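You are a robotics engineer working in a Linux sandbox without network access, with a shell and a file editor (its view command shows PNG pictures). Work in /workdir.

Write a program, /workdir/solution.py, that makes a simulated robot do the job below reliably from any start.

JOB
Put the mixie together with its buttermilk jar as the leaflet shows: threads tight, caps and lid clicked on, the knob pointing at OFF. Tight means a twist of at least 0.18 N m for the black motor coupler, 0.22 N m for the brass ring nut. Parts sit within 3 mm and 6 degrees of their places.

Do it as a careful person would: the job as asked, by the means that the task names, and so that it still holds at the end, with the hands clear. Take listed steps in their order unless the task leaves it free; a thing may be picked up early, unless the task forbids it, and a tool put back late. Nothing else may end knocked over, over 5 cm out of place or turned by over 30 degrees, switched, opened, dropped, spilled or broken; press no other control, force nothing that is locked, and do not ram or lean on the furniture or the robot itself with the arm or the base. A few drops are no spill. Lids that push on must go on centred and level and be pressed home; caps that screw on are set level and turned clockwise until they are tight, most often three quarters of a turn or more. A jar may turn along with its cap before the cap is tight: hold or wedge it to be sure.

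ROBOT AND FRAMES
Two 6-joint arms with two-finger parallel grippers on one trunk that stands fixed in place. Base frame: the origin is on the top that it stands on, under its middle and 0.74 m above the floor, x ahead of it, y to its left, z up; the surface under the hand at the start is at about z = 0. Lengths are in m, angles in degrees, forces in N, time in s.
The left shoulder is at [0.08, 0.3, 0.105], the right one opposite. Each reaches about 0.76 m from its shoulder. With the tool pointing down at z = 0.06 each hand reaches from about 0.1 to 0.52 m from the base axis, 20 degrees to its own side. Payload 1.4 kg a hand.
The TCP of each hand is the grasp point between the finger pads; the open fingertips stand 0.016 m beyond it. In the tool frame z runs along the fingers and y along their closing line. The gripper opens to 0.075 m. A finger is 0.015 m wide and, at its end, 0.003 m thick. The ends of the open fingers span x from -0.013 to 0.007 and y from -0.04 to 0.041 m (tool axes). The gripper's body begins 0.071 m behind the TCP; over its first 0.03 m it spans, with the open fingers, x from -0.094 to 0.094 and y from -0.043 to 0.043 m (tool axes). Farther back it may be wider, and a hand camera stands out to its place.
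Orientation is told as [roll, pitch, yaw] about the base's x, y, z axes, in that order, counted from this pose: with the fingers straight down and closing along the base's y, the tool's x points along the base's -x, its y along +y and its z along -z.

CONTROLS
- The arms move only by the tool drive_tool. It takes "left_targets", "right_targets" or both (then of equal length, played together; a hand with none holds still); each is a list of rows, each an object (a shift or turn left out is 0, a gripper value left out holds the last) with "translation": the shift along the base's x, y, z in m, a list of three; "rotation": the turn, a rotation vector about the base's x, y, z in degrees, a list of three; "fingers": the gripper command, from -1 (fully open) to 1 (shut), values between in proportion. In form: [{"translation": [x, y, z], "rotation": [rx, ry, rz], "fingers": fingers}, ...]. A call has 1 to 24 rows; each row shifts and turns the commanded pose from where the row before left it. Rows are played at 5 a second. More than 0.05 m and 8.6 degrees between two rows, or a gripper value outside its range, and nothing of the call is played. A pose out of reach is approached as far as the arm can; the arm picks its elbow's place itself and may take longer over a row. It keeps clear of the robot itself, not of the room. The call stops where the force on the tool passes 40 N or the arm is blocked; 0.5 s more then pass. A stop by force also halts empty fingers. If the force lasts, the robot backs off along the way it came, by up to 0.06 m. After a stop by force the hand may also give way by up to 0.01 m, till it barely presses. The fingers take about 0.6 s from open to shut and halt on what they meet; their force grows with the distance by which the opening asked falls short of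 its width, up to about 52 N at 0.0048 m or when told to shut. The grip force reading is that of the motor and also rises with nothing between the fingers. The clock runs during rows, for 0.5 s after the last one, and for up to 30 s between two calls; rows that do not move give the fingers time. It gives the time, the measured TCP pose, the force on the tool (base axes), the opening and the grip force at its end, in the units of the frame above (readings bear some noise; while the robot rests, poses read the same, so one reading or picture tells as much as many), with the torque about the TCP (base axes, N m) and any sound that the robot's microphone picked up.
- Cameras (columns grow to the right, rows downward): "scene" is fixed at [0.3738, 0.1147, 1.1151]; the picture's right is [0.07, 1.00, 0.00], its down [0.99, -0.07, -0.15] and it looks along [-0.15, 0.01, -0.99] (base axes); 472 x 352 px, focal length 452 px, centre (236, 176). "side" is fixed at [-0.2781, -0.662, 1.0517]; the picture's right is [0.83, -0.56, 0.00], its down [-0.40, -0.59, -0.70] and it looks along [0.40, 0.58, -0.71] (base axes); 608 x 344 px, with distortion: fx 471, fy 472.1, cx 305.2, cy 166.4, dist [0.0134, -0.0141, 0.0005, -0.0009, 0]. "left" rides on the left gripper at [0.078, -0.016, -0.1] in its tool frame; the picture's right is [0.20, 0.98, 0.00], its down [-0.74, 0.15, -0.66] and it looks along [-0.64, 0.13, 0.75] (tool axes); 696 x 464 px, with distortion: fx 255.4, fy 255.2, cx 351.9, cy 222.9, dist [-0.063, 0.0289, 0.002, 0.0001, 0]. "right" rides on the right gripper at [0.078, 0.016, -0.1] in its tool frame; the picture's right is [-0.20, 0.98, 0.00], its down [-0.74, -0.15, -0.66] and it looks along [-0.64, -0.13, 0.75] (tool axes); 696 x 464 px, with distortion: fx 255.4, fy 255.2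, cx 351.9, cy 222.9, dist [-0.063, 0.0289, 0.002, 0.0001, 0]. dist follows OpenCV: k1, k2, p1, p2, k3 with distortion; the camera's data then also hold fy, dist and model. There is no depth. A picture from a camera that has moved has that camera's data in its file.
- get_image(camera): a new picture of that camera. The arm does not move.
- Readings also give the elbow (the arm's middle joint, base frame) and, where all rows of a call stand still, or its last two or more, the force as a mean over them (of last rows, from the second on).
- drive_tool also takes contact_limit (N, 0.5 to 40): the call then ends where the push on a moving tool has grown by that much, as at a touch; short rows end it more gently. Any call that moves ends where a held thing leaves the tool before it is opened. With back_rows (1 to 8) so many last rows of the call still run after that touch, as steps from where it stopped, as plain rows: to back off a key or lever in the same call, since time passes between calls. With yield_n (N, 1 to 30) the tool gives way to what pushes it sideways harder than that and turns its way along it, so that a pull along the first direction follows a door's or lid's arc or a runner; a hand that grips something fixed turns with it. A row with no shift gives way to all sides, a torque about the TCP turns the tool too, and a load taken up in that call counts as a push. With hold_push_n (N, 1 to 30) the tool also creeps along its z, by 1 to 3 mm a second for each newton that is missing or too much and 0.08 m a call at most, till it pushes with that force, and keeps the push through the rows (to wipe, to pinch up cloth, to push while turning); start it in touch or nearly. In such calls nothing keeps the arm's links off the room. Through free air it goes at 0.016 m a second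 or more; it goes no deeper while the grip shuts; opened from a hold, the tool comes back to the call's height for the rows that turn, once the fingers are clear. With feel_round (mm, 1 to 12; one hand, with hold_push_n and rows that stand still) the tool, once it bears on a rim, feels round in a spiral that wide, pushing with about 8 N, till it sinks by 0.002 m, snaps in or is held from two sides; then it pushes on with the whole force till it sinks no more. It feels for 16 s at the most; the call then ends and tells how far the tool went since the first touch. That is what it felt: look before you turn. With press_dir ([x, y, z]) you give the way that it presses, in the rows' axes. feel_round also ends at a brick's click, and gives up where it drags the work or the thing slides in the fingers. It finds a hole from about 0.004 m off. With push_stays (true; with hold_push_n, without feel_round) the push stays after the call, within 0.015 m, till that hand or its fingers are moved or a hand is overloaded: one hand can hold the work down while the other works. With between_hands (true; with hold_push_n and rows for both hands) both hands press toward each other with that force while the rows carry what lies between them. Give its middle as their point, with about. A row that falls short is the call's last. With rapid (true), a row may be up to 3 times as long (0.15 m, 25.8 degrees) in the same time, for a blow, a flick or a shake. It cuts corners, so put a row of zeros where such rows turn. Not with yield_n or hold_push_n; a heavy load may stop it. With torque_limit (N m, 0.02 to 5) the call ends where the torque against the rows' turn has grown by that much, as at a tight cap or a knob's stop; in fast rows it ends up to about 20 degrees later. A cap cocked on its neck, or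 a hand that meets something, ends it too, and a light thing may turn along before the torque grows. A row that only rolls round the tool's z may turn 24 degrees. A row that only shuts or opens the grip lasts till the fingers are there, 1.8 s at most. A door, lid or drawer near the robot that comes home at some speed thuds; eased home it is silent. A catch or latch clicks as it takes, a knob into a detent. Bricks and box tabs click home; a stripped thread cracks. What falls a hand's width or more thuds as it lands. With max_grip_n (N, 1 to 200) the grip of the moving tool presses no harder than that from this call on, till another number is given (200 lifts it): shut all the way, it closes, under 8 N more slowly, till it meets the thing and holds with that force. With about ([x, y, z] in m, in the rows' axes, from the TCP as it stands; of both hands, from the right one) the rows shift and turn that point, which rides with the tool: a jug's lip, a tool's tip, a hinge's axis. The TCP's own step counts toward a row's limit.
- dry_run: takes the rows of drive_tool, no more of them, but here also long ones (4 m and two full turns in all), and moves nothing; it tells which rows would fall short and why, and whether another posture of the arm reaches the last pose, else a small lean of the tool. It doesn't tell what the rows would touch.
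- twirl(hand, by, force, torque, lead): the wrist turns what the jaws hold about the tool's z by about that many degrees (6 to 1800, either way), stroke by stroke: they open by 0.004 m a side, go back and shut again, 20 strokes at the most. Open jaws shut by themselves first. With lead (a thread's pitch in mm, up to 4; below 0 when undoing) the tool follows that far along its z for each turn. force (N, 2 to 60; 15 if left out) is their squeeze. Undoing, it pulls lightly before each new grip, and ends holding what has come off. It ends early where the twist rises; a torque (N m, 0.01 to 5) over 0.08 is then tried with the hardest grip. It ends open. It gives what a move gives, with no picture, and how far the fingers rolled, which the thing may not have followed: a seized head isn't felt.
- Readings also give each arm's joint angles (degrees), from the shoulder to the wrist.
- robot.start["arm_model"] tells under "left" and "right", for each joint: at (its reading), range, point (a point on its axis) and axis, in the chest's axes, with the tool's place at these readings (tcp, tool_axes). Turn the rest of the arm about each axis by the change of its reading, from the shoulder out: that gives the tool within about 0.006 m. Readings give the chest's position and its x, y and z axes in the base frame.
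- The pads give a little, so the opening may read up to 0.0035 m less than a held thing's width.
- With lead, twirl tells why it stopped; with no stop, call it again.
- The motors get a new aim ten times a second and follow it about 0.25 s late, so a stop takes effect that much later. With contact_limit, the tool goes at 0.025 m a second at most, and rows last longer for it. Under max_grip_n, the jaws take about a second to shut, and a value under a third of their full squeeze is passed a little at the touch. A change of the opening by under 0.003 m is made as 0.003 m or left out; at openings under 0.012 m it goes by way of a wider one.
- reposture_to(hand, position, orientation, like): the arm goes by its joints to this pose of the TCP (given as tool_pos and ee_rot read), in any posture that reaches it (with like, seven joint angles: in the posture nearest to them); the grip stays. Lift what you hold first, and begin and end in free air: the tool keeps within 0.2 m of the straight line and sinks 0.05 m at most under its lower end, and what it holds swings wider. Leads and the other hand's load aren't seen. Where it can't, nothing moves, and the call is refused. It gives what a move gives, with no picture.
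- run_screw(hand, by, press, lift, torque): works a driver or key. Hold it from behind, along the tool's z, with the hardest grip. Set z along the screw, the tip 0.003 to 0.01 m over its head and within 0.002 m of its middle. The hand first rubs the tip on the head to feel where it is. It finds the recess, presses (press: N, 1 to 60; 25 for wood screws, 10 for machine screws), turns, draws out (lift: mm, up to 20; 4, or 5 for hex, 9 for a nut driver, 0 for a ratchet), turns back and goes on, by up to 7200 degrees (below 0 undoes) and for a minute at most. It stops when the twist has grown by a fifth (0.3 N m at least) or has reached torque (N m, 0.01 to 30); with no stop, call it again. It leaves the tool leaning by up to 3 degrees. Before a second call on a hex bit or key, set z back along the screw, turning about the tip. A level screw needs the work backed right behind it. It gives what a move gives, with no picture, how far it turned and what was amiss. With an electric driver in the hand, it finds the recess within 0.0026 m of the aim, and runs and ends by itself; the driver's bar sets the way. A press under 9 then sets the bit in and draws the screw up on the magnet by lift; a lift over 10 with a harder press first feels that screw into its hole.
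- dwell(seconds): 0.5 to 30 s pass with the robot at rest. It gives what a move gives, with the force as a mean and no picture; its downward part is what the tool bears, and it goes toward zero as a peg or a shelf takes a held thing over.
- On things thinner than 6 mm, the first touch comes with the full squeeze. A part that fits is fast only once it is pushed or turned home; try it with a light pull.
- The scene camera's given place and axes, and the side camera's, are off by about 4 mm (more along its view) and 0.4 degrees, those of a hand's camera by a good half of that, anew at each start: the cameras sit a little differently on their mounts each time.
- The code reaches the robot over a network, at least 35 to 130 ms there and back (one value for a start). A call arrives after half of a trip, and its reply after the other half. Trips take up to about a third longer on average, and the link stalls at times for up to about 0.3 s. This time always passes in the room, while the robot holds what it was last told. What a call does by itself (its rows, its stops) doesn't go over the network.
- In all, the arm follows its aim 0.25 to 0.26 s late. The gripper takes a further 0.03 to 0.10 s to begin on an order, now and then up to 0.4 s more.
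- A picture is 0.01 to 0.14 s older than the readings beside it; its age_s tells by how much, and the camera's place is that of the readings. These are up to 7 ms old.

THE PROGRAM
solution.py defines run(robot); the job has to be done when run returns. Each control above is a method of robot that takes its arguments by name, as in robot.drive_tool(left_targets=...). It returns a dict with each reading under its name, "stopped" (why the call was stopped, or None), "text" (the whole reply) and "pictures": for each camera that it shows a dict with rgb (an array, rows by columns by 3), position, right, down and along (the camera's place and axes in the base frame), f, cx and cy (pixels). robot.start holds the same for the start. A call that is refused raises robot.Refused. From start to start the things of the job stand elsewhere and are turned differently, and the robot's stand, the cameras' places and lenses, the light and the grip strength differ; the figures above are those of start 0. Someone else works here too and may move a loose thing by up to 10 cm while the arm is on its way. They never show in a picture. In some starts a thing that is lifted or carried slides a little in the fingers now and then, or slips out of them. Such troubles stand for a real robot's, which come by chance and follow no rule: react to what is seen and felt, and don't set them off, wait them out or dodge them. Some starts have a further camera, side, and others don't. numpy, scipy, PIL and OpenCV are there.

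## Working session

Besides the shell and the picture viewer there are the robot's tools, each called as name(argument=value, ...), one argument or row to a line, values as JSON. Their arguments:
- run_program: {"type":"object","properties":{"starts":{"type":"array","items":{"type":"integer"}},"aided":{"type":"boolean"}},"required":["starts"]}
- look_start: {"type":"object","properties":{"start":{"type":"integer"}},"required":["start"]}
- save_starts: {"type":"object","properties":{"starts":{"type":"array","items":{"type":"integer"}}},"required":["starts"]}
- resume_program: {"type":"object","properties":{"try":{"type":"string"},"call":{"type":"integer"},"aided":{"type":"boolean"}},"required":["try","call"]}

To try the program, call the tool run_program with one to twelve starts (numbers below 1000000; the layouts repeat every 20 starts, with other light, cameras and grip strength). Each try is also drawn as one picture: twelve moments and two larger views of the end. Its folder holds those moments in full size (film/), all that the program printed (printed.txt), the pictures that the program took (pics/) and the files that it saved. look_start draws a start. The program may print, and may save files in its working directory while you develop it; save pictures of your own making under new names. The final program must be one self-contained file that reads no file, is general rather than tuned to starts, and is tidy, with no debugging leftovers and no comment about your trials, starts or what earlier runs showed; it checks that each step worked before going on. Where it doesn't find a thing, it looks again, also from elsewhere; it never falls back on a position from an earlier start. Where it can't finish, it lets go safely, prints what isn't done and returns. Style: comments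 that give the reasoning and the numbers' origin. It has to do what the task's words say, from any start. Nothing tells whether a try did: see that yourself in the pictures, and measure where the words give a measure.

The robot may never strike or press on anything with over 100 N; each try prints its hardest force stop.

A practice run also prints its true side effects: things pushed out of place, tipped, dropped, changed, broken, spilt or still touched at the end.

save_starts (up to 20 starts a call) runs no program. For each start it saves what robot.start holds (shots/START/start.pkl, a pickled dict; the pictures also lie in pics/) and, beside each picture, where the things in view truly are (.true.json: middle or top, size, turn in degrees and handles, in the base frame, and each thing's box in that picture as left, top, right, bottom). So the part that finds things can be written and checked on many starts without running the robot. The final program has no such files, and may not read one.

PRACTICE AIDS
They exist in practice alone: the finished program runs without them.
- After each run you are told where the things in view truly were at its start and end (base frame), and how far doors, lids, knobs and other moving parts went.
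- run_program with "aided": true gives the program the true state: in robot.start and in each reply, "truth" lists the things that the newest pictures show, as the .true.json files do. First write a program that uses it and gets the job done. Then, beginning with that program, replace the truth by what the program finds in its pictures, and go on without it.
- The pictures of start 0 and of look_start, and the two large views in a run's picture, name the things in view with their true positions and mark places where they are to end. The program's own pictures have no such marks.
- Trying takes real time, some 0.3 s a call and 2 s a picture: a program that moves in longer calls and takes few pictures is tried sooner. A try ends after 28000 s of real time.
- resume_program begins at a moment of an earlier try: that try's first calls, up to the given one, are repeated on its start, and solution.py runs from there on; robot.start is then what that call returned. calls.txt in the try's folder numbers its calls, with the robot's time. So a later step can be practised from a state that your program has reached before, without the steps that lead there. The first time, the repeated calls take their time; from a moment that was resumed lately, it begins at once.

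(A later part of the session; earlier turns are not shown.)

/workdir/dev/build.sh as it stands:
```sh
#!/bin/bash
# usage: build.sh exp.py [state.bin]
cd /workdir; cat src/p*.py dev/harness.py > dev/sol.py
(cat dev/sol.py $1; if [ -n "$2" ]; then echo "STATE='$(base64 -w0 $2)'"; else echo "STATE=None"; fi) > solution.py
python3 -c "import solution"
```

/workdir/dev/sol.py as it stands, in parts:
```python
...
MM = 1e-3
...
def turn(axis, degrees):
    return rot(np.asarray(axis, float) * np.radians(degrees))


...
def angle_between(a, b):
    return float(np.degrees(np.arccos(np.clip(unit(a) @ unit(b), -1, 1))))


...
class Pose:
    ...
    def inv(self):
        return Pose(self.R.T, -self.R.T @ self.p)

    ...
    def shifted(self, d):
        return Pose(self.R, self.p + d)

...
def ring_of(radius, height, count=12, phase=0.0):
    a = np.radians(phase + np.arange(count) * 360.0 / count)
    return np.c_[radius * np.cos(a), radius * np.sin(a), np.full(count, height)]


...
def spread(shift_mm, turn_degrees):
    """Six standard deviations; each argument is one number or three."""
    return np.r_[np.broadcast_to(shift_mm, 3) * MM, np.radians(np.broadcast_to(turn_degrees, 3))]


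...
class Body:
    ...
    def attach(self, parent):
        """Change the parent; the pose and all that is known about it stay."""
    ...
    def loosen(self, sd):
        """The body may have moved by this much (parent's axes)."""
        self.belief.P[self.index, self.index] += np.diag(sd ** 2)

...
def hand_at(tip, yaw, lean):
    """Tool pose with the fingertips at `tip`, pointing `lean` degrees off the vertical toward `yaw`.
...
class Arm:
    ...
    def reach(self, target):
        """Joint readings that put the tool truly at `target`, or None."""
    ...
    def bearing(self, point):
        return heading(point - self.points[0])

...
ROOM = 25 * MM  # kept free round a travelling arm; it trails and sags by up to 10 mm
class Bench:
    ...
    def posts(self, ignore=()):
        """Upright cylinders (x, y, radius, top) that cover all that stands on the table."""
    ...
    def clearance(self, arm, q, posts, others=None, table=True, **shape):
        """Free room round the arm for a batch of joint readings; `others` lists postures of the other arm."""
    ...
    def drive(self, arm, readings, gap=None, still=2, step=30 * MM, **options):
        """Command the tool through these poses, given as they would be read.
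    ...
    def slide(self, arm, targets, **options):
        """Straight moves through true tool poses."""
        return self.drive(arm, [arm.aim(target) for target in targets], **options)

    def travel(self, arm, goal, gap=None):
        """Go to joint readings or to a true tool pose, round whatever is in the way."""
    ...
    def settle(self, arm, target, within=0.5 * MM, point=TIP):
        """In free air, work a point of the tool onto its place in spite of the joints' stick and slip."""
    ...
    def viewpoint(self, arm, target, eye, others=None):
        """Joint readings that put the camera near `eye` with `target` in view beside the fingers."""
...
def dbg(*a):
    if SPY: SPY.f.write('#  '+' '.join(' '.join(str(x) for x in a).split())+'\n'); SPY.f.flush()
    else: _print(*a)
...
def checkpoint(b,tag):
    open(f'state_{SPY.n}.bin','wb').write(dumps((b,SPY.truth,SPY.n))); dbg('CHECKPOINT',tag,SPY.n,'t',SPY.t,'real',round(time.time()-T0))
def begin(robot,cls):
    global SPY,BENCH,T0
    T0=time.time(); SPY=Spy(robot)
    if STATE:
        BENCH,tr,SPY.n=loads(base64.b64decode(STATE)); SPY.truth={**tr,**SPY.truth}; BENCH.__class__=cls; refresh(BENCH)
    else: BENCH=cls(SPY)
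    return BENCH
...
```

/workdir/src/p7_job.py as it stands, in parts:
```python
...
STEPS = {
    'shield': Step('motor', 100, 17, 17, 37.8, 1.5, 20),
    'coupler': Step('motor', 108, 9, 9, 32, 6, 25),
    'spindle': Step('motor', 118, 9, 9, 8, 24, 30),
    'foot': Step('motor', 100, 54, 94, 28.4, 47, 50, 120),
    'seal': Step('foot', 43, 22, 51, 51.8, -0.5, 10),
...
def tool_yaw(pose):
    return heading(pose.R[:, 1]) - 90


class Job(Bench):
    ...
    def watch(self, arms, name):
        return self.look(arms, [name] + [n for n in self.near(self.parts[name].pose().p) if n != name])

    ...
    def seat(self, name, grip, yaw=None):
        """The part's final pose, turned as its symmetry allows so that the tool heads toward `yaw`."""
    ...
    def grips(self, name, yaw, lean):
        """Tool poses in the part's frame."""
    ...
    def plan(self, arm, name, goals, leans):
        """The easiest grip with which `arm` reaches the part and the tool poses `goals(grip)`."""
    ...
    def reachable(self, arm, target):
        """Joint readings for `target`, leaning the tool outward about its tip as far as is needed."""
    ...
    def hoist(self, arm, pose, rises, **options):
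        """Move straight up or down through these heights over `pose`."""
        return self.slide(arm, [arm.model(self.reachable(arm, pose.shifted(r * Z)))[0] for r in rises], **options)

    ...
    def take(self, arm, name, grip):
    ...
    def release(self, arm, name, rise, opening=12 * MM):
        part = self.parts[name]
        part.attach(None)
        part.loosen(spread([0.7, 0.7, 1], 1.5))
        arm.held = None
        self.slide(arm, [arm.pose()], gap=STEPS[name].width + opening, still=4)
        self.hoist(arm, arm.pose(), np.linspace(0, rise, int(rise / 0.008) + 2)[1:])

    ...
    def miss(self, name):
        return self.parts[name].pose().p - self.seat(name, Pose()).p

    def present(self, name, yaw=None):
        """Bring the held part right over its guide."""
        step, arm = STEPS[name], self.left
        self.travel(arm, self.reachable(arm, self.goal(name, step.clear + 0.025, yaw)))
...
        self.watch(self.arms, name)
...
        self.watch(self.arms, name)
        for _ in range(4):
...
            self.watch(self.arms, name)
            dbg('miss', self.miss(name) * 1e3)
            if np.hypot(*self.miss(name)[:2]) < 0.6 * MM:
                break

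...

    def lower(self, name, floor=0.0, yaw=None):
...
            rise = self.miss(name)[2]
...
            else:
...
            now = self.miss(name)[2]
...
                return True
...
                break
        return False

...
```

resume_program(
  try="010_start9",
  call=188,
  aided=true,
)

```text
start 9: the program ran to its end; ended at 428 s after 146 calls; force stops 0; side effects: mx coupler is still touched; picture: runs/011_start9/film.png
truly, at the start (base frame, m): mixie motor middle [0.277, 0.11, 0.059], turned -92.0 degrees; grey drip shield middle [0.242, -0.065, 0.008], turned -90.0 degrees; jar spindle middle [0.242, -0.225, 0.042], turned -90.0 degrees; black jar foot middle [0.227, 0.48, 0.037], turned -85.0 degrees; red seal middle [0.223, 0.304, 0.015], turned -85.0 degrees; steel mixie jar middle [0.396, 0.462, 0.038], turned -85.0 degrees; orange spacer middle [0.313, 0.311, 0.016], turned -85.0 degrees; wavy whipper middle [0.332, -0.16, 0.01], turned -90.0 degrees; black motor coupler middle [0.242, -0.145, 0.014], turned -90.0 degrees; brass ring nut middle [0.332, -0.07, 0.01], turned -90.0 degrees; blue spindle cap middle [0.332, -0.25, 0.013], turned -90.0 degrees; white jar lid middle [0.442, -0.11, 0.018], turned -90.0 degrees; red lid stopper middle [0.447, -0.26, 0.015], turned -90.0 degrees; speed knob middle [0.408, 0.318, 0.013], turned -85.0 degrees; teal tray middle [0.325, 0.412, 0.011], turned -85.0 degrees; dark green tray middle [0.357, -0.17, 0.007], turned -90.0 degrees
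truly, at the end (base frame, m): mixie motor middle [0.277, 0.11, 0.059], turned -92.0 degrees; grey drip shield middle [0.307, 0.11, 0.104], turned -60.0 degrees; jar spindle middle [0.242, -0.225, 0.042], turned -90.0 degrees; black jar foot middle [0.227, 0.48, 0.037], turned -85.0 degrees; red seal middle [0.223, 0.304, 0.015], turned -85.0 degrees; steel mixie jar middle [0.396, 0.462, 0.038], turned -85.0 degrees; orange spacer middle [0.313, 0.311, 0.016], turned -85.0 degrees; wavy whipper middle [0.332, -0.16, 0.01], turned -90.0 degrees; black motor coupler middle [0.307, 0.109, 0.117], turned -87.0 degrees; brass ring nut middle [0.332, -0.07, 0.01], turned -90.0 degrees; blue spindle cap middle [0.332, -0.25, 0.013], turned -90.0 degrees; white jar lid middle [0.442, -0.11, 0.018], turned -90.0 degrees; red lid stopper middle [0.447, -0.26, 0.015], turned -90.0 degrees; speed knob middle [0.408, 0.318, 0.013], turned -85.0 degrees; dark green tray middle [0.357, -0.17, 0.007], turned -90.0 degrees; teal tray middle [0.325, 0.412, 0.011], turned -85.0 degrees
real 297 cpu 5
```

```bash
cd /workdir; dev/lg 011 | cut -c1-12,50-250 | grep look; dev/lg 011 | grep -v look; grep -i -E "sound|stop|click|crack" runs/011_start9/calls.log | cut -c1-400 | head
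```

```text
#  look 192 coupler [308.1 109.3 109.8] tilt[-0.6 -0. ] yaw 30.0 rel [ 0.5 0. 109.9] TRUE [307. 109. 110.] top 129 tilt 0 yaw -24.0
#  look 204 coupler [308.1 109.3 109.5] tilt[-0.5 -0.2] yaw 30.0 rel [ 0.5 0. 109.6] TRUE [307. 109. 110.] top 129 tilt 0 yaw -135.0
#  look 216 coupler [308.1 109.4 109.2] tilt[-0.6 -0.2] yaw 30.0 rel [ 0.5 0.1 109.2] TRUE [307. 109. 109.] top 128 tilt 0 yaw 114.0
#  look 228 coupler [308. 109.4 108.9] tilt[-0.5 -0.2] yaw 30.0 rel [ 0.4 0.1 108.9] TRUE [307. 109. 109.] top 128 tilt 0 yaw 4.0
#  look 240 coupler [308.1 109.4 108.5] tilt[-0.3 -0.1] yaw 30.0 rel [ 0.4 0. 108.6] TRUE [307. 109. 109.] top 128 tilt 0 yaw -106.0
#  look 252 coupler [308. 109.4 108.2] tilt[-0. -0.1] yaw 30.0 rel [ 0.4 0. 108.3] TRUE [307. 109. 108.] top 127 tilt 0 yaw 143.0
#  look 264 coupler [308. 109.4 107.9] tilt[-0.1 0.1] yaw 30.0 rel [ 0.3 0.1 108. ] TRUE [307. 109. 108.] top 127 tilt 0 yaw 33.0
#  look 274 coupler [307.9 109.3 108. ] tilt[-0.1 0.1] yaw 30.0 rel [ 0.3 -0. 108.1] TRUE [307. 109. 108.] top 127 tilt 0 yaw 22.0
#  look 286 coupler [307.9 109.4 108. ] tilt[-0. 0.1] yaw 30.0 rel [ 0.3 0. 108.1] TRUE [307. 109. 108.] top 127 tilt 0 yaw 22.0
#  look 298 coupler [307.9 109.4 108. ] tilt[-0. 0.2] yaw 30.0 rel [ 0.3 0. 108. ] TRUE [307. 109. 108.] top 127 tilt 0 yaw 22.0
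#  look 310 coupler [307.9 109.4 108. ] tilt[0. 0.1] yaw 30.0 rel [ 0.3 0. 108. ] TRUE [307. 109. 108.] top 127 tilt 0 yaw 22.0
#  look 322 coupler [307.9 109.4 108. ] tilt[0.1 0.1] yaw 30.0 rel [ 0.3 0. 108. ] TRUE [307. 109. 108.] top 127 tilt 0 yaw 19.0
#  look 334 coupler [307.9 109.4 108. ] tilt[0.1 0.1] yaw 30.0 rel [ 0.3 0. 108. ] TRUE [307. 109. 108.] top 127 tilt 0 yaw 3.0
#  gap 31.099999999999998 z 1.8657121284930134
#  Tz 0.08 0.09 0.07 0.09 0.04 0.06 0.08
#  gap 31.099999999999998 z 1.567470904748347
#  Tz 0.07 0.07 0.05 0.13 0.11 0.12 0.10
#  gap 31.4 z 1.1957523094621447
#  Tz 0.11 0.13 0.11 0.09 0.09 0.11 0.05
#  gap 30.700000000000003 z 0.9147326279921875
#  Tz 0.08 0.10 0.11 0.11 0.09 0.04 0.09
#  gap 31.099999999999998 z 0.5525894083549532
#  Tz 0.06 0.09 0.09 0.10 0.09 0.13 0.07
#  gap 31.099999999999998 z 0.26433134758489796
#  Tz 0.08 0.05 0.12 0.12 0.11 0.06 0.15
#  gap 30.700000000000003 z -0.040239856739288093
#  Tz 0.37 0.21 0.23 0.17 0.31 0.19 0.31
#  CHECKPOINT tight 272 t 364.0 real 188
#  grip 8 7.5 0.15/1.0 0.25/1.1 0.22/1.6 0.26/1.6 0.17/1.3 0.15/1.2 0.16/1.4 0.10/1.2
#  grip 12 10.7 0.23/1.3 0.24/1.5 0.30/2.2 0.30/2.2 0.23/1.9 0.20/1.9 0.20/1.3 0.17/1.1
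#  grip 20 17.6 0.25/1.9 0.24/2.3 0.32/2.5 0.42/2.5 0.33/2.4 0.26/2.4 0.25/1.9 0.15/1.7
#  grip 30 28.2 0.38/2.3 0.26/2.9 0.36/3.1 0.41/3.4 0.49/3.2 0.38/3.0 0.48/3.5 0.21/2.7
#  grip 50 48.6 0.27/2.5 0.57/3.5 0.60/4.4 0.78/4.8 0.88/5.3 0.97/5.6 0.90/6.2 0.76/5.5
## real 297 cpu 5
```

```bash
cd /workdir
python3 - <<'E'
p='src/p7_job.py'; s=open(p).read()
a=s.index('    def present')
s=s[:a]+'''    def present(self, name, yaw=None):
        """Bring the held part right over its guide."""
        step, arm = STEPS[name], self.left
        self.travel(arm, self.reachable(arm, self.goal(name, step.clear + 0.025, yaw)))
        self.stand_by(name)
        self.watch(self.arms, name)
        self.hoist(arm, self.goal(name, 0, yaw), np.arange(step.entry + 0.008, step.clear + 0.02, 0.008)[::-1])
        self.watch(self.arms, name)
        for _ in range(4):
            self.settle(arm, self.goal(name, step.entry + 4 * MM, yaw), 0.4 * MM, self.parts[name].local.p)
            self.watch(self.arms, name)
            dbg('miss', self.miss(name) * 1e3)
            if np.hypot(*self.miss(name)[:2]) < 0.6 * MM:
                break

    def bear(self, name, pose, forces, **options):
        """Exert these forces, one after the other, with the held part where it is."""
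        arm = self.left
        return self.drive(arm, [arm.aim(pose, force, self.parts[name].local.p) for force in forces], **options)

    def lower(self, name, floor=0.0, yaw=None):
        """Feel the part down its guide; the soft arm pushes with about 0.7 N for each mm that it lags."""
        arm, sideways = self.left, 0.0
        for _ in range(24):
            rise = self.miss(name)[2]
            aim = max(rise - 8 * MM, floor - 5 * MM)
            if sideways:
                star = ring_of(sideways, -4, 6)[[0, 3, 1, 4, 2, 5]]
                self.bear(name, self.goal(name, rise, yaw), [*star, -4 * Z], step=12 * MM)
            else:
                self.slide(arm, [self.goal(name, aim, yaw)], step=3 * MM)
            dbg('lower', self.miss(name) * 1e3, sideways, arm.force)
            now = self.miss(name)[2]
            if now < floor + 1.2 * MM:
                return True
            sideways = 0.0 if now < rise - 2.5 * MM else sideways + 1.5
            if sideways > 5 or sideways and now > STEPS[name].entry - 1.5 * MM:
                break
        return False

    def press(self, name):
        arm = self.left
        for force in (8, 14, 20, 26, 32):
            r = self.bear(name, self.goal(name, self.miss(name)[2]), [-(force - 3) * Z, -force * Z])
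            dbg('press', force, self.miss(name) * 1e3, arm.force, {k: v for k, v in r.items() if 'sound' in k})
        self.bear(name, self.goal(name, self.miss(name)[2]), [-20 * Z, -10 * Z, -2 * Z])

    def swing_range(self, name):
        """How far the tool can turn to either side of its bearing with the part on its thread."""
        arm, step = self.left, STEPS[name]
        middle = arm.bearing(self.seat(name, Pose()).p)
        for half in range(56, 15, -8):
            if all(arm.reach(self.goal(name, 5 * MM, middle + s * half)) is not None for s in (1, -1)):
                break
        return middle + half, middle - half

    def screw(self, name):
        arm, step, part = self.left, STEPS[name], self.parts[name]
        first, last = self.swing_range(name)
        lean = angle_between(arm.pose().R[:, 2], -Z)

        def along(a, b, by=8):
            base = Pose(None, self.seat(name, Pose()).p + self.miss(name)[2] * Z)
            return [base @ self.grips(name, yaw, lean)[0] for yaw in np.linspace(a, b, int(abs(b - a) / by) + 2)[1:]]

        part.attach(None)
        arm.held = None
        for _ in range(40):
            way = along(tool_yaw(arm.pose()), last)
            r = self.drive(arm, [arm.aim(pose, -3 * Z) for pose in way], still=0, torque_limit=0.25)
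            dbg('stroke', tool_yaw(arm.pose()) - last, arm.torque * 10, r['stopped'])
            if r['stopped'] or arm.torque[2] > 0.25:
                for pose in along(tool_yaw(arm.pose()), last - 6, 4):
                    self.drive(arm, [arm.aim(pose, -2 * Z)], still=0, max_grip_n=45)
                    dbg('tighten', arm.torque * 10, tool_yaw(arm.pose()) - tool_yaw(pose))
                    if arm.torque[2] > 0.55:
                        return
            self.slide(arm, [arm.pose()], gap=step.width + 5 * MM, still=2)
            self.slide(arm, along(tool_yaw(arm.pose()), first))
            part.loosen(spread([0.1, 0.1, 0.7], 0.3))
            self.watch(self.arms, name)
            self.drive(arm, [], gap=0, still=2, max_grip_n=step.squeeze)

    def stand_by(self, name):
        """The right hand watches the work from the side."""
        step = STEPS[name]
        target = self.seat(name, Pose()).p + max(step.entry, step.depth) * Z
        yaw = self.left.bearing(target)
        others = [self.reachable(self.left, hand_at(target + rise * Z, yaw + off, 16))
                  for rise, off in ((0, -56), (0, 0), (0, 56), (0.08, 0))]
        steep = name in ('nut', 'spacer', 'whipper', 'cap')
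        eye = target + turn(Z, yaw - 90) @ ([0.11, 0, 0.17] if steep else [0.17, 0, 0.1])
        self.travel(self.right, self.viewpoint(self.right, target, eye, others))
        dbg('eye', (self.right.camera.pose().p - target) * 1e3, (eye - target) * 1e3)

    def make_way(self, arm, target):
        other = self.other(arm)
        qs = np.array([self.reachable(arm, target.shifted(rise * Z)) for rise in (0, 0.1)])
        if self.clearance(arm, qs, self.posts()[:1], table=False).min() < 2 * ROOM:
            side = np.sign(other.points[0][1])
            self.travel(other, hand_at(np.array([0.25, side * 0.52, 0.2]), side * 50, 20))

    def relay(self, name):
        """The right hand brings a far part within the left one's reach."""
        arm = self.right
        spot = self.spot

        def goals(grip):
            pose = Pose(turn(Z, arm.bearing(spot) - tool_yaw(grip)), spot) @ grip
            return [pose, pose.shifted(0.04 * Z)]

        grip = self.plan(arm, name, goals, range(8, 40, 4))
        self.make_way(arm, self.parts[name].pose() @ grip)
        self.make_way(arm, goals(grip)[0])
        self.take(arm, name, grip)
        goal = goals(self.parts[name].local.inv())[0]
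        self.travel(arm, goal.shifted(0.035 * Z))
        self.watch([arm], name)
        self.hoist(arm, goals(self.parts[name].local.inv())[0], [0.02, 0.01, 0.005, 0, -0.003, -0.005])
        self.release(arm, name, 0.03 + self.parts[name].shapes[0][0].rz[:, 1].max())
        self.watch([arm], name)

    def fetch(self, name):
        step = STEPS[name]

        def goals(grip):
            seated = self.seat(name, grip) @ grip
            return [seated, seated.shifted((step.entry + 4 * MM) * Z)]

        grip = self.plan(self.left, name, goals, step.leans)
        if grip is None:
            self.relay(name)
            grip = self.plan(self.left, name, goals, step.leans)
        dbg('grip', name, tool_yaw(grip), angle_between(grip.R[:, 2], -Z))
        self.make_way(self.left, self.parts[name].pose() @ grip)
        self.take(self.left, name, grip)

    def mount(self, name):
        step = STEPS[name]
        checkpoint(self, name)
        if not self.left.held:
            self.fetch(name)
            checkpoint(self, name + ' held')
        self.present(name)
        checkpoint(self, name + ' over')
        ok = self.lower(name, {'coupler': 4, 'nut': 8, 'cap': 4, 'lid': 3, 'stopper': 4, 'knob': 4}.get(name, 0) * MM)
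        self.watch(self.arms, name)
        checkpoint(self, name + ' down ' + str(ok))
        if name in ('coupler', 'nut'):
            self.screw(name)
        if name in ('cap', 'lid', 'stopper', 'knob'):
            self.press(name)
        self.release(self.left, name, max(step.clear, self.parts[name].shapes[0][0].rz[:, 1].max()) - step.depth + 0.03,
                     5 * MM if name == 'nut' else 10 * MM)
        self.watch(self.arms, name)
'''
open(p,'w').write(s)
E
cat > dev/e5.py <<'E'
def main(robot):
    b=begin(robot,Job); L,R=b.arms
    b.spot=np.array([.242,-.065,.004])
    b.release(L,'coupler',.05)
    for n in ('spindle','foot','seal','jar'): b.mount(n)
    checkpoint(b,'end')
E
dev/build.sh dev/e5.py runs/011_start9/state_272.bin
```

```text
(no output)
```

resume_program(
  try="011_start9",
  call=272,
  aided=true,
)

```text
start 9: the program ran to its end; ended at 618 s after 185 calls; force stops 0; side effects: none; picture: runs/012_start9/film.png
truly, at the start (base frame, m): mixie motor middle [0.277, 0.11, 0.059], turned -92.0 degrees; grey drip shield middle [0.242, -0.065, 0.008], turned -90.0 degrees; jar spindle middle [0.242, -0.225, 0.042], turned -90.0 degrees; black jar foot middle [0.227, 0.48, 0.037], turned -85.0 degrees; red seal middle [0.223, 0.304, 0.015], turned -85.0 degrees; steel mixie jar middle [0.396, 0.462, 0.038], turned -85.0 degrees; orange spacer middle [0.313, 0.311, 0.016], turned -85.0 degrees; wavy whipper middle [0.332, -0.16, 0.01], turned -90.0 degrees; black motor coupler middle [0.242, -0.145, 0.014], turned -90.0 degrees; brass ring nut middle [0.332, -0.07, 0.01], turned -90.0 degrees; blue spindle cap middle [0.332, -0.25, 0.013], turned -90.0 degrees; white jar lid middle [0.442, -0.11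, 0.018], turned -90.0 degrees; red lid stopper middle [0.447, -0.26, 0.015], turned -90.0 degrees; speed knob middle [0.408, 0.318, 0.013], turned -85.0 degrees; teal tray middle [0.325, 0.412, 0.011], turned -85.0 degrees; dark green tray middle [0.357, -0.17, 0.007], turned -90.0 degrees
truly, at the end (base frame, m): mixie motor middle [0.277, 0.11, 0.059], turned -92.0 degrees; grey drip shield middle [0.307, 0.11, 0.104], turned -60.0 degrees; jar spindle middle [0.308, 0.109, 0.157], turned -61.0 degrees; black jar foot middle [0.307, 0.107, 0.133], turned 149.0 degrees; red seal middle [0.308, 0.108, 0.164], turned -154.0 degrees; steel mixie jar middle [0.307, 0.087, 0.201], turned -91.0 degrees; orange spacer middle [0.313, 0.311, 0.016], turned -85.0 degrees; wavy whipper middle [0.332, -0.16, 0.01], turned -90.0 degrees; black motor coupler middle [0.307, 0.109, 0.117], turned -68.0 degrees; brass ring nut middle [0.332, -0.07, 0.01], turned -90.0 degrees; blue spindle cap middle [0.332, -0.25, 0.013], turned -90.0 degrees; white jar lid middle [0.442, -0.11, 0.018], turned -90.0 degrees; red lid stopper middle [0.447, -0.26, 0.015], turned -90.0 degrees; speed knob middle [0.408, 0.318, 0.013], turned -85.0 degrees; dark green tray middle [0.357, -0.17, 0.007], turned -90.0 degrees; teal tray middle [0.325, 0.412, 0.011], turned -85.0 degrees
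real 411 cpu 18
```

```bash
cd /workdir; dev/lg 012 | sed -E 's/ (whip|nut|cap|lid|stop|knob|spac|shie):[0-9.]*//g; s/ [0-9.]*s / /'
```

```text
#  CHECKPOINT spindle 274 t 368.2 real 4
#  grip spindle -70.88844514662334 27.999999999999996
#  look 278 spin:0.76 | spindle [ 242. -225.7 4.1] tilt[-0. 0.] yaw -0.0 TRUE [ 242. -225. 4.] top 80 tilt 0 yaw 0.0
#  look 280 spin:0.78 | spindle [ 242. -225.6 4.1] tilt[0. 0.] yaw -0.0 TRUE [ 242. -225. 4.] top 80 tilt 0 yaw 0.0
#  look 283 spin:0.75 | spindle [ 242. -225.6 4.2] tilt[0. 0.] yaw -0.0 TRUE [ 242. -225. 4.] top 80 tilt 0 yaw 0.0
#  look 287 spin:0.68 | spindle [ 242.4 -227. 52.1] tilt[-0.7 1.2] yaw -0.6 rel [ -55.5 -337.9 51.7] TRUE [ 242. -226. 51.] top 128 tilt 1 yaw 0.0
#  CHECKPOINT spindle held 287 t 391.2 real 31
#  eye [ -97.9 -139.3 90.7] [-103.7 -134.7 100. ]
#  look 293 spin:0.56 moto:0.72 coup:0.66 | spindle [308. 110.5 151.1] tilt[ 0.6 -0.8] yaw 32.2 rel [ 0.3 1.1 151.2] TRUE [308. 110. 150.] top 227 tilt 2 yaw 33.0
#  look 296 spin:0.63 moto:0.72 coup:0.53 | spindle [307.4 111.2 134.5] tilt[ 0.8 -1. ] yaw 32.2 rel [ -0.3 1.9 134.5] TRUE [308. 111. 134.] top 211 tilt 2 yaw 33.0
#  look 306 spin:0.66 moto:0.72 coup:0.55 | spindle [308.3 109.1 130.7] tilt[ 0.4 -0.2] yaw 32.4 rel [ 0.6 -0.1 130.7] TRUE [309. 109. 130.] top 207 tilt 1 yaw 33.0
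#  miss [ 0.7 -0.1 12.7]
#  look 313 spin:0.67 moto:0.71 coup:0.54 | spindle [307.6 108.9 130.8] tilt[ 0.5 -0.1] yaw 32.6 rel [ -0. -0.3 130.8] TRUE [308. 109. 130.] top 207 tilt 1 yaw 33.0
#  miss [-0. -0.3 12.8]
#  CHECKPOINT spindle over 313 t 424.8 real 82
#  lower [ 0.5 -0.4 5. ] 0.0 [ 0.7 -0.9 1. ]
#  lower [ 0.3 -0.6 1.3] 0.0 [ 1.1 -0.7 2.1]
#  lower [ 0.5 -0.5 1.2] 0.0 [0.8 0. 4.8]
#  look 318 spin:0.72 moto:0.72 coup:0.44 | spindle [308.1 108.5 119.2] tilt[-0. 0.3] yaw 32.5 rel [ 0.4 -0.7 119.2] TRUE [308. 109. 119.] top 195 tilt 1 yaw 33.0
#  CHECKPOINT spindle down True 318 t 429.9 real 92
#  look 322 spin:0.61 moto:0.73 coup:0.49 | spindle [308. 108.5 118.9] tilt[-0.3 -0.2] yaw 32.5 rel [ 0.4 -0.8 118.9] TRUE [308. 109. 119.] top 195 tilt 0 yaw 33.0
#  CHECKPOINT foot 322 t 435.5 real 99
#  grip foot 72.0898619100976 15.999999999999972
#  look 325 foot:0.64 jar:0.51 | foot [224.1 479.7 4.1] tilt[ 0. -0.] yaw 4.9 TRUE [224.3 479.8 4. ] top 69 tilt 0 yaw 5.0
#  look 327 foot:0.63 jar:0.42 | foot [224.1 479.6 4.1] tilt[ 0. -0.] yaw 4.5 TRUE [224.3 479.8 4. ] top 69 tilt 0 yaw 5.0
#  look 331 foot:0.63 jar:0.42 | foot [224.1 479.5 4.1] tilt[ 0. -0.] yaw 4.3 TRUE [224.3 479.8 4. ] top 69 tilt 0 yaw 5.0
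#  look 335 foot:0.65 jar:0.47 | foot [223.6 478.7 38.8] tilt[0.6 0.4] yaw 4.3 rel [-94.2 366.9 39.4] TRUE [223.3 478.8 38. ] top 105 tilt 0 yaw 5.0
#  CHECKPOINT foot held 335 t 454.2 real 122
#  eye [ -98.1 -136.2 93.2] [-103.7 -134.7 100. ]
#  look 340 foot:0.64 spin:0.67 coup:0.54 | foot [312.8 106.7 217.2] tilt[-7.2 5.6] yaw -121.2 rel [ 5.1 -2.8 217.3] TRUE [308.4 109.3 207. ] top 290 tilt 9 yaw -121.0
#  look 343 foot:0.64 moto:0.68 spin:0.55 coup:0.52 | foot [306.6 111.3 158.6] tilt[ 1. -0.6] yaw -121.4 rel [ -1.1 1.7 158.7] TRUE [306.4 110.3 157. ] top 224 tilt 1 yaw -121.0
#  look 353 foot:0.62 moto:0.69 spin:0.35 coup:0.39 | foot [307.9 108.5 157.5] tilt[ 0.1 -0.4] yaw -121.6 rel [ 0.2 -1. 157.6] TRUE [307.4 108.3 156. ] top 222 tilt 0 yaw -121.0
#  miss [ 0.3 -0.9 57.6]
#  look 361 foot:0.64 moto:0.69 spin:0.40 coup:0.51 | foot [307.8 108.9 158.9] tilt[-0. -0.3] yaw -121.8 rel [ 0.1 -0.6 159. ] TRUE [307.4 108.3 158. ] top 224 tilt 1 yaw -121.0
#  miss [ 0.2 -0.5 59. ]
#  CHECKPOINT foot over 361 t 485.6 real 176
#  lower [-1.5 1.2 51.4] 0.0 [ 0.5 -0.1 -1. ]
#  lower [-1.6 1.2 44.3] 0.0 [ 0.7 -1. 0.4]
#  lower [-1.6 1.2 36.2] 0.0 [ 1.2 -2. 0.3]
#  lower [-1.7 1.4 28.3] 0.0 [ 1.9 -1.5 0.4]
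#  lower [-1.7 1.6 21.3] 0.0 [ 1.6 -1.3 -0.3]
#  lower [-1.1 1.3 13.7] 0.0 [ 2.6 -1.5 -0.3]
#  lower [-0.1 0.9 7.1] 0.0 [ 1.8 -0.8 -0.5]
#  lower [-0. 0.6 1.1] 0.0 [ 2.3 -2. 1.2]
#  look 371 foot:0.66 moto:0.72 spin:0.58 | foot [306.8 109.6 100.9] tilt[ 0.1 -0.5] yaw -121.6 rel [ -0.8 0.1 101. ] TRUE [306.4 109.3 100. ] top 166 tilt 1 yaw -121.0
#  CHECKPOINT foot down True 371 t 499.4 real 213
#  look 375 foot:0.67 moto:0.73 spin:0.50 | foot [306.8 109.2 100.6] tilt[0.2 0.1] yaw -121.6 rel [ -0.7 -0.3 100.6] TRUE [306.4 109.3 100. ] top 165 tilt 0 yaw -121.0
#  CHECKPOINT seal 375 t 504.9 real 221
#  grip seal 26.33689679058412 7.999999999999981
#  look 377 seal:0.76 | seal [223. 303.8 12. ] tilt[0. 0.] yaw 5.0 TRUE [223. 304. 12.] top 17 tilt 0 yaw 5.0
#  look 379 seal:0.77 | seal [223. 303.8 12. ] tilt[0. 0.] yaw 5.0 TRUE [223. 304. 12.] top 17 tilt 0 yaw 5.0
#  look 382 seal:0.73 | seal [223. 303.8 12. ] tilt[0. 0.] yaw 5.0 TRUE [223. 304. 12.] top 17 tilt 0 yaw 5.0
#  look 386 seal:0.64 | seal [223. 304.4 48.1] tilt[1.3 0.6] yaw 5.0 rel [-90. 192.5 48.4] TRUE [223. 305. 48.] top 54 tilt 0 yaw 4.0
#  CHECKPOINT seal held 386 t 519.7 real 239
#  eye [-101.4 -134.2 86.8] [-103.9 -134.6 100. ]
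#  look 390 seal:0.63 spin:0.47 foot:0.65 | seal [308.4 110.4 220.2] tilt[-6.2 4.9] yaw -63.8 rel [ 0.7 0.8 220.3] TRUE [308. 110. 214.] top 230 tilt 9 yaw -64.0
#  look 393 seal:0.71 moto:0.74 spin:0.67 foot:0.64 | seal [307.4 110.8 171.4] tilt[ 0.7 -0.1] yaw -63.3 rel [ -0.3 1.3 171.5] TRUE [307. 111. 171.] top 176 tilt 0 yaw -64.0
#  look 401 seal:0.74 moto:0.74 spin:0.73 foot:0.64 | seal [306.8 108.6 169.1] tilt[0.5 0. ] yaw -63.1 rel [ -0.8 -0.9 169.1] TRUE [306. 109. 169.] top 174 tilt 1 yaw -64.0
#  miss [-0.3 -0.6 25.5]
#  look 405 seal:0.73 moto:0.74 spin:0.77 foot:0.64 | seal [306.9 108.7 169. ] tilt[0.5 0.1] yaw -63.1 rel [ -0.7 -0.8 169.1] TRUE [306. 109. 169.] top 175 tilt 1 yaw -64.0
#  miss [-0.2 -0.4 25.5]
#  CHECKPOINT seal over 405 t 540.4 real 273
#  lower [-0.1 -0.3 19.6] 0.0 [ 2.6 -2.2 3.8]
#  lower [ 0. -0.3 19. ] 0.0 [ 1.1 -1.1 6.4]
#  lower [ 0.6 0.6 18.8] 1.5 [ 0.6 -1.2 5. ]
#  lower [ 1.1 -0.3 18.7] 3.0 [ 1.4 -2.3 3.8]
#  lower [ 0.9 -0.5 18.2] 4.5 [ 1. -0.8 3.2]
#  look 413 seal:0.69 moto:0.57 spin:0.66 foot:0.52 | seal [307.7 108.4 161.7] tilt[0.6 0.2] yaw -63.4 rel [ 0.1 -1. 161.8] TRUE [308. 108. 161.] top 168 tilt 2 yaw -64.0
#  CHECKPOINT seal down False 413 t 560.1 real 337
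#  look 417 seal:0.76 moto:0.71 spin:0.47 foot:0.66 | seal [307.4 108.3 162. ] tilt[-0.1 0.2] yaw -63.4 rel [ -0.2 -1.2 162.1] TRUE [308. 108. 161.] top 168 tilt 2 yaw -64.0
#  CHECKPOINT jar 417 t 565.7 real 344
#  grip jar -20.795488776535507 18.544204134900784
#  look 420 jar:0.69 | jar [394.6 483.5 4. ] tilt[0.1 0. ] yaw 4.5 TRUE [394.1 483.2 4. ] top 72 tilt 0 yaw 5.0
#  look 422 jar:0.64 | jar [394.6 483.5 4. ] tilt[0.1 0. ] yaw 4.5 TRUE [394.1 483.2 4. ] top 72 tilt 0 yaw 5.0
#  look 427 jar:0.56 | jar [394.6 483.6 4. ] tilt[0.1 0. ] yaw 4.5 TRUE [394.1 483.2 4. ] top 72 tilt 0 yaw 5.0
#  look 432 jar:0.57 | jar [397. 489.6 43.1] tilt[0.8 0.2] yaw 5.0 rel [ 78.4 382.8 44. ] TRUE [398.1 489.2 43. ] top 112 tilt 0 yaw 5.0
#  CHECKPOINT jar held 432 t 586.8 real 364
#  eye [-119.1 -187.6 130.7] [-103.8 -134.6 100. ]
#  look 437 jar:0.52 foot:0.59 seal:0.73 spin:0.76 | jar [312.5 113.7 214.4] tilt[-6.8 2.9] yaw -1.7 rel [ 4.6 4.2 214.5] TRUE [308.4 115.3 202. ] top 294 tilt 8 yaw -1.0
#  look 440 jar:0.51 moto:0.57 spin:0.56 foot:0.63 seal:0.51 | jar [309.1 115.5 171. ] tilt[ 0.7 -1. ] yaw -1.5 rel [ 1.2 6. 171.1] TRUE [309.4 114.3 168. ] top 239 tilt 1 yaw -1.0
#  look 450 jar:0.50 moto:0.63 spin:0.58 foot:0.59 seal:0.39 | jar [307.5 108.9 169.3] tilt[ 0.7 -0. ] yaw -1.5 rel [ -0.1 -0.7 169.3] TRUE [308.4 108.3 168. ] top 237 tilt 0 yaw -1.0
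#  miss [ 0.1 -0.3 21.8]
#  CHECKPOINT jar over 450 t 610.9 real 399
#  lower [ 0.1 -0.1 20.1] 0.0 [ 1.6 -2.2 2.4]
#  look 453 jar:0.51 moto:0.62 spin:0.51 foot:0.62 seal:0.28 | jar [307.2 109. 167.7] tilt[-0.2 0.3] yaw -1.5 rel [ -0.5 -0.6 167.8] TRUE [307.4 108.3 166. ] top 237 tilt 1 yaw -1.0
#  CHECKPOINT jar down False 453 t 613.1 real 404
#  look 457 jar:0.49 moto:0.73 spin:0.61 foot:0.64 seal:0.43 | jar [307.3 109. 167.7] tilt[-0. -0.1] yaw -1.2 rel [ -0.3 -0.6 167.8] TRUE [307.4 108.3 166. ] top 235 tilt 0 yaw -1.0
#  CHECKPOINT end 457 t 617.9 real 411
## real 411 cpu 18
```

```bash
cd /workdir; A=1 dev/lg 012 383 386 200 | grep -v "^#";  A=1 dev/lg 012 344 362 200 | grep -v "^#"; A=1 dev/lg 012 406 411 200 | grep -v "^#"; python3 dev/ov.py 012 375,405,417 "" 60
```

```text
383 t515.2 drive l n3 [0.2 -0.2 0.2] [-0. -0.1 -0.1] -> [222. 304.8 27.9] [-0.3 -8.6 29.8] F[-0.2 -0.2 0.6] T[0.02 0.04 -0.03] g67.7/0.1
384 t518.0 drive l n5 [0. 0. 0.] [0. 0. 0.] {'max_grip_n': 10} [1.0] -> [222. 305. 27.9] [-0.3 -8.6 29.7] F[0.4 -1.3 0.6] T[0.01 -0.02 -0.01] g51.1/14.0
385 t519.7 drive l n5 [1.2 1.2 39.7] [-0.1 0.1 0.2] -> [222.7 305.4 64.4] [-0.2 -8.4 29.7] F[1.1 -0.7 -0.8] T[-0.02 -0.02 -0.02] g51.1/14.3
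344 t468.7 drive l n3 [-0. 0.7 -3.4] [-0. -0.1 0.] -> [306. 110.5 220.5] [-0.4 -16.2 -50.5] F[0.9 -1.3 0.5] T[0.01 0.02 -0.01] g26.6/47.7
345 t469.9 drive l n3 [0.2 -1.8 2.8] [-0. -0.7 0.] -> [305.7 109.2 223.4] [0.3 -16.7 -50.9] F[-0.7 0.7 -1.9] T[-0.04 -0.01 -0.02] g26.6/47.9
346 t471.2 drive l n3 [0.2 -1. -0.] [-0. 0. -0.] -> [305.6 108.8 223.5] [0.3 -16.7 -50.9] F[-0.5 1.0 -2.2] T[-0.04 0.03 -0.04] g26.6/47.8
347 t472.5 drive l n3 [0.3 -0.7 -0.] [-0. 0. -0.] -> [305.4 108.4 223.5] [0.2 -16.7 -51.0] F[0.0 0.3 -1.8] T[0.0 -0.01 0.01] g26.6/48.0
348 t473.7 drive l n3 [0.4 -0.5 -0.] [-0. 0. -0.] -> [305.9 107.1 225.1] [0.3 -17.1 -51.0] F[-1.8 1.6 -1.5] T[0.01 0.0 -0.01] g26.6/48.1
349 t475.0 drive l n3 [-0.4 0.9 -2.4] [0. 0.1 -0.] -> [306.1 107.5 222.3] [0.3 -16.8 -50.9] F[0.6 -0.8 0.3] T[0.0 0.01 -0.03] g26.6/47.6
350 t476.2 drive l n3 [-0.4 0.5 -0.] [-0. 0. -0.] -> [306.1 107.5 222.3] [0.3 -16.8 -50.9] F[1.9 -0.4 -1.2] T[0.0 0.03 -0.01] g26.6/47.9
351 t477.5 drive l n3 [-0.3 0.5 -0.] [-0. 0. -0.] -> [306.2 107.7 222.3] [0.3 -16.8 -50.9] F[1.4 -1.2 0.1] T[-0.03 0.03 0.0] g26.6/47.7
354 t479.3 drive l n3 [-0.1 0.9 0.] [0. -0. 0.1] -> [306. 108.3 221.6] [0.2 -16.7 -50.9] F[1.0 -0.7 0.8] T[-0.01 -0.02 0.02] g26.6/47.8
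355 t480.6 drive l n3 [-0. -0. 1.3] [-0. 0. -0.] -> [306. 108.2 221.7] [0.2 -16.7 -50.9] F[0.0 0.1 -0.7] T[-0.04 -0.01 0.02] g26.6/47.8
356 t481.8 drive l n3 [0.1 -0.1 1.6] [-0.1 -0.1 -0.] -> [306.3 108. 223.5] [0.3 -16.9 -50.9] F[-0.3 -0.1 -1.2] T[-0.07 0.0 0.06] g26.6/47.7
357 t483.1 drive l n3 [-0.3 0.7 -0.4] [0. 0.1 0.] -> [306.3 108.1 223.5] [0.3 -16.9 -50.9] F[0.4 -0.6 -0.7] T[0.0 0.0 -0.02] g26.6/48.3
358 t484.3 drive l n3 [-0.2 0.5 -0.] [0. 0. 0.] -> [306.4 108.7 223.7] [0.3 -17.0 -50.9] F[0.7 -1.5 0.7] T[-0.03 -0.01 0.01] g26.6/48.1
359 t485.6 drive l n3 [-0.6 0. -0.] [-0. 0. -0.] -> [306.1 108.4 223.9] [0.3 -17.0 -51.0] F[1.0 -0.7 0.0] T[-0.01 0.01 0.01] g26.6/47.6
362 t487.8 drive l n5 [0.1 0.2 -7.1] [0. 0. 0.1] -> [304.6 109.8 216.2] [0.2 -16.6 -50.7] F[0.5 -0.1 -1.0] T[-0.01 0.05 0.01] g26.6/47.8
406 t542.6 drive l n5 [-0. -0.1 -8.5] [0.1 -0. -0.] -> [306.2 107.4 179.9] [-0.4 -9.9 -38.8] F[2.6 -2.2 3.8] T[0.06 -0.01 0.01] g51.1/14.0
407 t544.0 drive l n4 [-0.2 -0.3 -5.9] [-0. 0. -0.] -> [306. 107.4 179.3] [-0.4 -10.9 -38.8] F[1.1 -1.1 6.4] T[0.07 0.03 0.0] g51.1/14.2
408 t547.5 drive l n14 [-0.7 0.6 -0.] [0.9 1.2 -0.1] -> [307.2 108. 178.9] [-0.2 -9.8 -39.0] F[0.6 -1.2 5.0] T[0.05 0.04 -0.02] g51.1/14.0
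409 t552.8 drive l n23 [-0.4 0.1 -0.2] [0. -0. -0.3] -> [307.6 107.2 178.8] [-0.5 -10.0 -38.9] F[1.4 -2.3 3.8] T[0.06 0.06 0.03] g51.1/14.1
410 t558.3 drive l n24 [10.6 -14.3 2.1] [-3.3 -2.5 -0.8] -> [307.3 105.5 178.4] [-0.7 -9.9 -39.0] F[-0.9 1.0 3.9] T[-0.04 -0.07 0.06] g51.1/13.5
411 t560.1 drive l n6 [-10.6 14.3 -2.2] [3.3 2.4 0.2] -> [307.6 107.1 178.3] [-0.6 -9.7 -39.0] F[1.0 -0.8 3.2] T[0.06 -0.03 0.01] g51.1/13.6
375 {'foot': 0.67, 'motor': 0.73, 'spindle': 0.5, 'finger': 0.86} foot [306.8 109.2 100.6] tilt[0.2 0.1] yaw -121.6 rel [ -0.7  -0.3 100.6]
405 {'seal': 0.73, 'motor': 0.74, 'spindle': 0.77, 'foot': 0.64, 'finger': 0.82} seal [306.9 108.7 169. ] tilt[0.5 0.1] yaw -63.1 rel [ -0.7  -0.8 169.1]
417 {'seal': 0.76, 'motor': 0.71, 'spindle': 0.47, 'foot': 0.66, 'finger': 0.86} seal [307.4 108.3 162. ] tilt[-0.1  0.2] yaw -63.4 rel [ -0.2  -1.2 162.1]
```

View /workdir/pics/o.png

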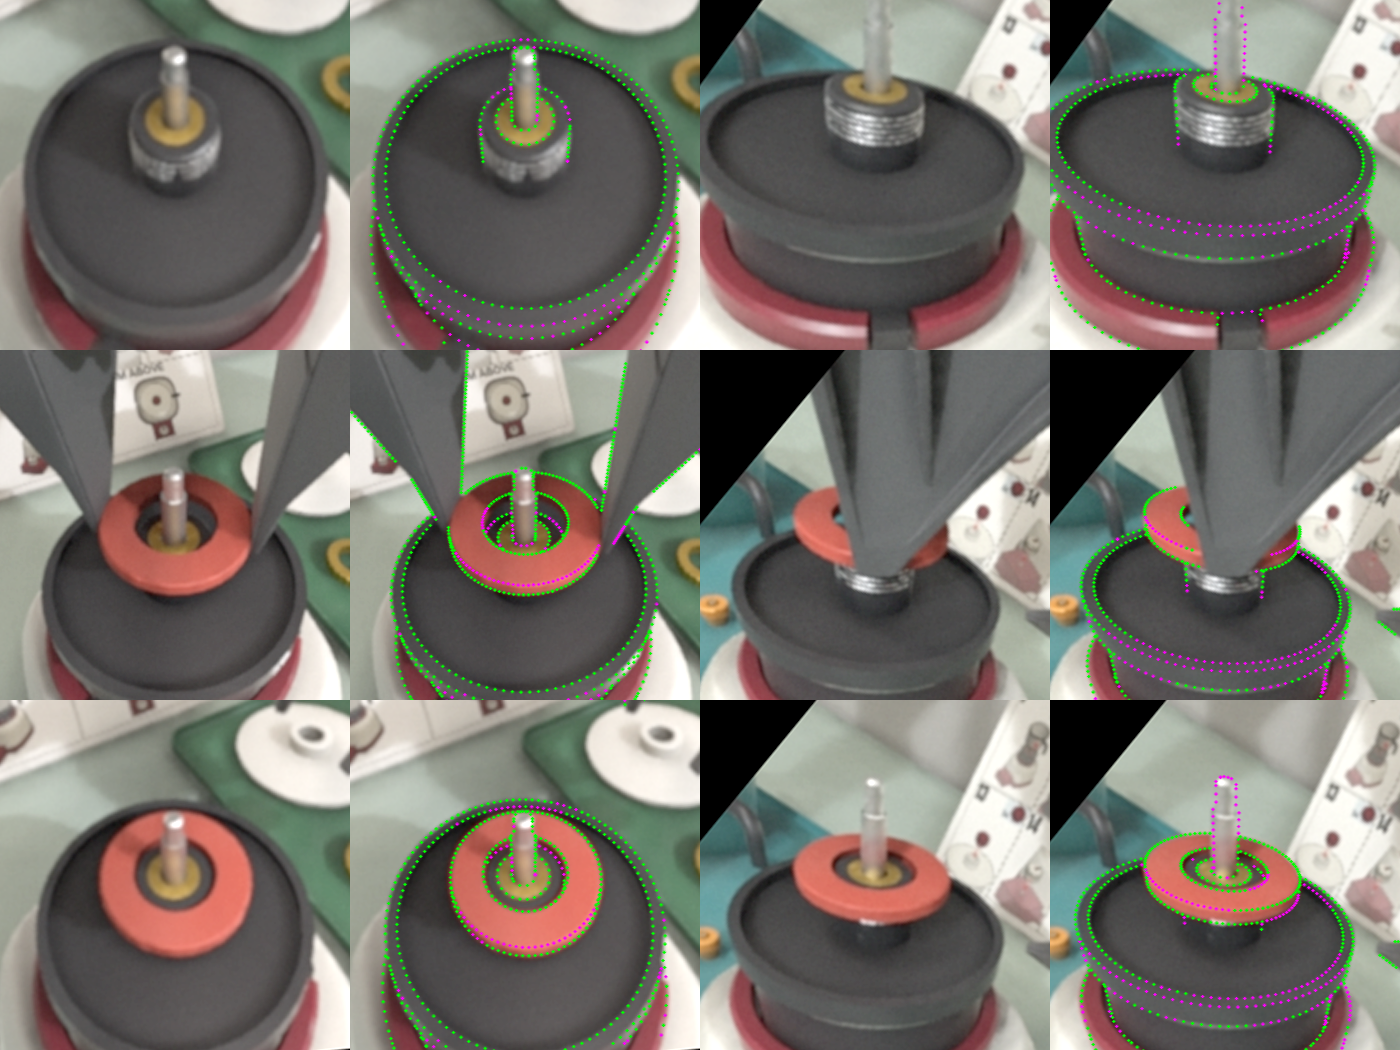

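```bash
cd /workdir; sed -i "s/'spindle': Step('motor', 118, 9, 9/'spindle': Step('motor', 119, 8, 8/" src/p7_job.py
cat > dev/e5.py <<'E'
def main(robot):
    b=begin(robot,Job); L,R=b.arms; n='seal'
    b.drive(L,[],gap=0,still=3,max_grip_n=30)
    for f in (5,8,11,14,17,20,24,28):
        r=b.bear(n,b.goal(n,b.miss(n)[2]),[-f*Z]); dbg('push',f,b.miss(n)*1e3,L.force,L.gap*1e3)
        if f>12: b.parts[n].loosen(spread([.5,.1,.5],[.5,3,1])); b.watch(b.arms,n)
        if b.miss(n)[2]<.012: break
    dbg(b.lower(n)); b.watch(b.arms,n)
    checkpoint(b,'end')
    b.release(L,n,.08); b.watch(b.arms,n)
    checkpoint(b,'end')
E
dev/build.sh dev/e5.py runs/012_start9/state_413.bin
```

```text
(no output)
```

resume_program(
  try="012_start9",
  call=413,
  aided=true,
)

```text
start 9: the program ran to its end; ended at 593 s after 21 calls; force stops 0; side effects: none; picture: runs/013_start9/film.png
truly, at the start (base frame, m): mixie motor middle [0.277, 0.11, 0.059], turned -92.0 degrees; grey drip shield middle [0.242, -0.065, 0.008], turned -90.0 degrees; jar spindle middle [0.242, -0.225, 0.042], turned -90.0 degrees; black jar foot middle [0.227, 0.48, 0.037], turned -85.0 degrees; red seal middle [0.223, 0.304, 0.015], turned -85.0 degrees; steel mixie jar middle [0.396, 0.462, 0.038], turned -85.0 degrees; orange spacer middle [0.313, 0.311, 0.016], turned -85.0 degrees; wavy whipper middle [0.332, -0.16, 0.01], turned -90.0 degrees; black motor coupler middle [0.242, -0.145, 0.014], turned -90.0 degrees; brass ring nut middle [0.332, -0.07, 0.01], turned -90.0 degrees; blue spindle cap middle [0.332, -0.25, 0.013], turned -90.0 degrees; white jar lid middle [0.442, -0.11, 0.018], turned -90.0 degrees; red lid stopper middle [0.447, -0.26, 0.015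], turned -90.0 degrees; speed knob middle [0.408, 0.318, 0.013], turned -85.0 degrees; teal tray middle [0.325, 0.412, 0.011], turned -85.0 degrees; dark green tray middle [0.357, -0.17, 0.007], turned -90.0 degrees
truly, at the end (base frame, m): mixie motor middle [0.277, 0.11, 0.059], turned -92.0 degrees; grey drip shield middle [0.307, 0.11, 0.104], turned -60.0 degrees; jar spindle middle [0.308, 0.109, 0.157], turned -61.0 degrees; black jar foot middle [0.307, 0.107, 0.133], turned 149.0 degrees; red seal middle [0.308, 0.109, 0.152], turned -154.0 degrees; steel mixie jar middle [0.396, 0.462, 0.038], turned -85.0 degrees; orange spacer middle [0.313, 0.311, 0.016], turned -85.0 degrees; wavy whipper middle [0.332, -0.16, 0.01], turned -90.0 degrees; black motor coupler middle [0.307, 0.109, 0.117], turned -68.0 degrees; brass ring nut middle [0.332, -0.07, 0.01], turned -90.0 degrees; blue spindle cap middle [0.332, -0.25, 0.013], turned -90.0 degrees; white jar lid middle [0.442, -0.11, 0.018], turned -90.0 degrees; red lid stopper middle [0.447, -0.26, 0.015], turned -90.0 degrees; speed knob middle [0.408, 0.318, 0.013], turned -85.0 degrees; dark green tray middle [0.357, -0.17, 0.007], turned -90.0 degrees; mixie leaflet middle [0.65, 0.123, 0.133], turned -90.0 degrees
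real 96 cpu 2
```

```bash
cd /workdir; dev/lg 013 | sed -E 's/ (whip|nut|cap|lid|stop|knob|spac|shie):[0-9.]*//g; s/ [0-9.]*s / /';  grep -i -E "sound|stopped|click|crack" runs/013_start9/calls.log | cut -c1-400 | head
```

```text
#  push 5 [ 0.9 -0.8 18.1] [ 2.3 -1.5 7.6] 51.1
#  push 8 [ 0.6 -0.8 17.9] [-1.9 0.7 5.3] 51.1
#  push 11 [ 0.5 -0.6 16.9] [-0.6 -1.3 10.4] 51.1
#  push 14 [ 0.6 -0.5 14.7] [ 1. -1.1 11.2] 51.1
#  look 420 seal:0.74 moto:0.60 spin:0.72 foot:0.57 | seal [307.5 108.8 158.8] tilt[-0.3 1. ] yaw -63.3 rel [ -0.1 -0.6 158.9] TRUE [308. 109. 158.] top 165 tilt 1 yaw -64.0
#  push 17 [0.2 0.1 6.6] [-3.3 3.4 7.8] 51.1
#  look 423 seal:0.74 moto:0.59 spin:0.69 foot:0.61 | seal [307.7 109.1 150.3] tilt[ 1.4 -0.4] yaw -63.2 rel [ 0.1 -0.4 150.4] TRUE [308. 109. 150.] top 156 tilt 1 yaw -64.0
#  lower [ 0.7 -0.2 6.9] 0.0 [ 0.9 -1.1 5.9]
#  lower [0.3 1.6 7.1] 1.5 [ 2.2 -4.1 3.9]
#  lower [1. 0.4 6.6] 3.0 [ 2.6 -2. 4.4]
#  lower [1. 0.3 6. ] 4.5 [ 0.8 -2. 4.5]
#  False
#  look 430 seal:0.71 moto:0.60 spin:0.72 foot:0.59 | seal [307.8 109.1 149.2] tilt[0.6 0.2] yaw -63.3 rel [ 0.2 -0.4 149.3] TRUE [308. 109. 149.] top 155 tilt 1 yaw -64.0
#  CHECKPOINT end 430 t 587.4 real 90
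#  look 434 seal:0.75 moto:0.65 spin:0.42 foot:0.67 | seal [307.7 108.9 149.3] tilt[ 0.7 -0.6] yaw -63.3 rel [ 0.1 -0.6 149.4] TRUE [308. 109. 149.] top 155 tilt 1 yaw -64.0
#  CHECKPOINT end 434 t 593.0 real 96
## real 96 cpu 2
```

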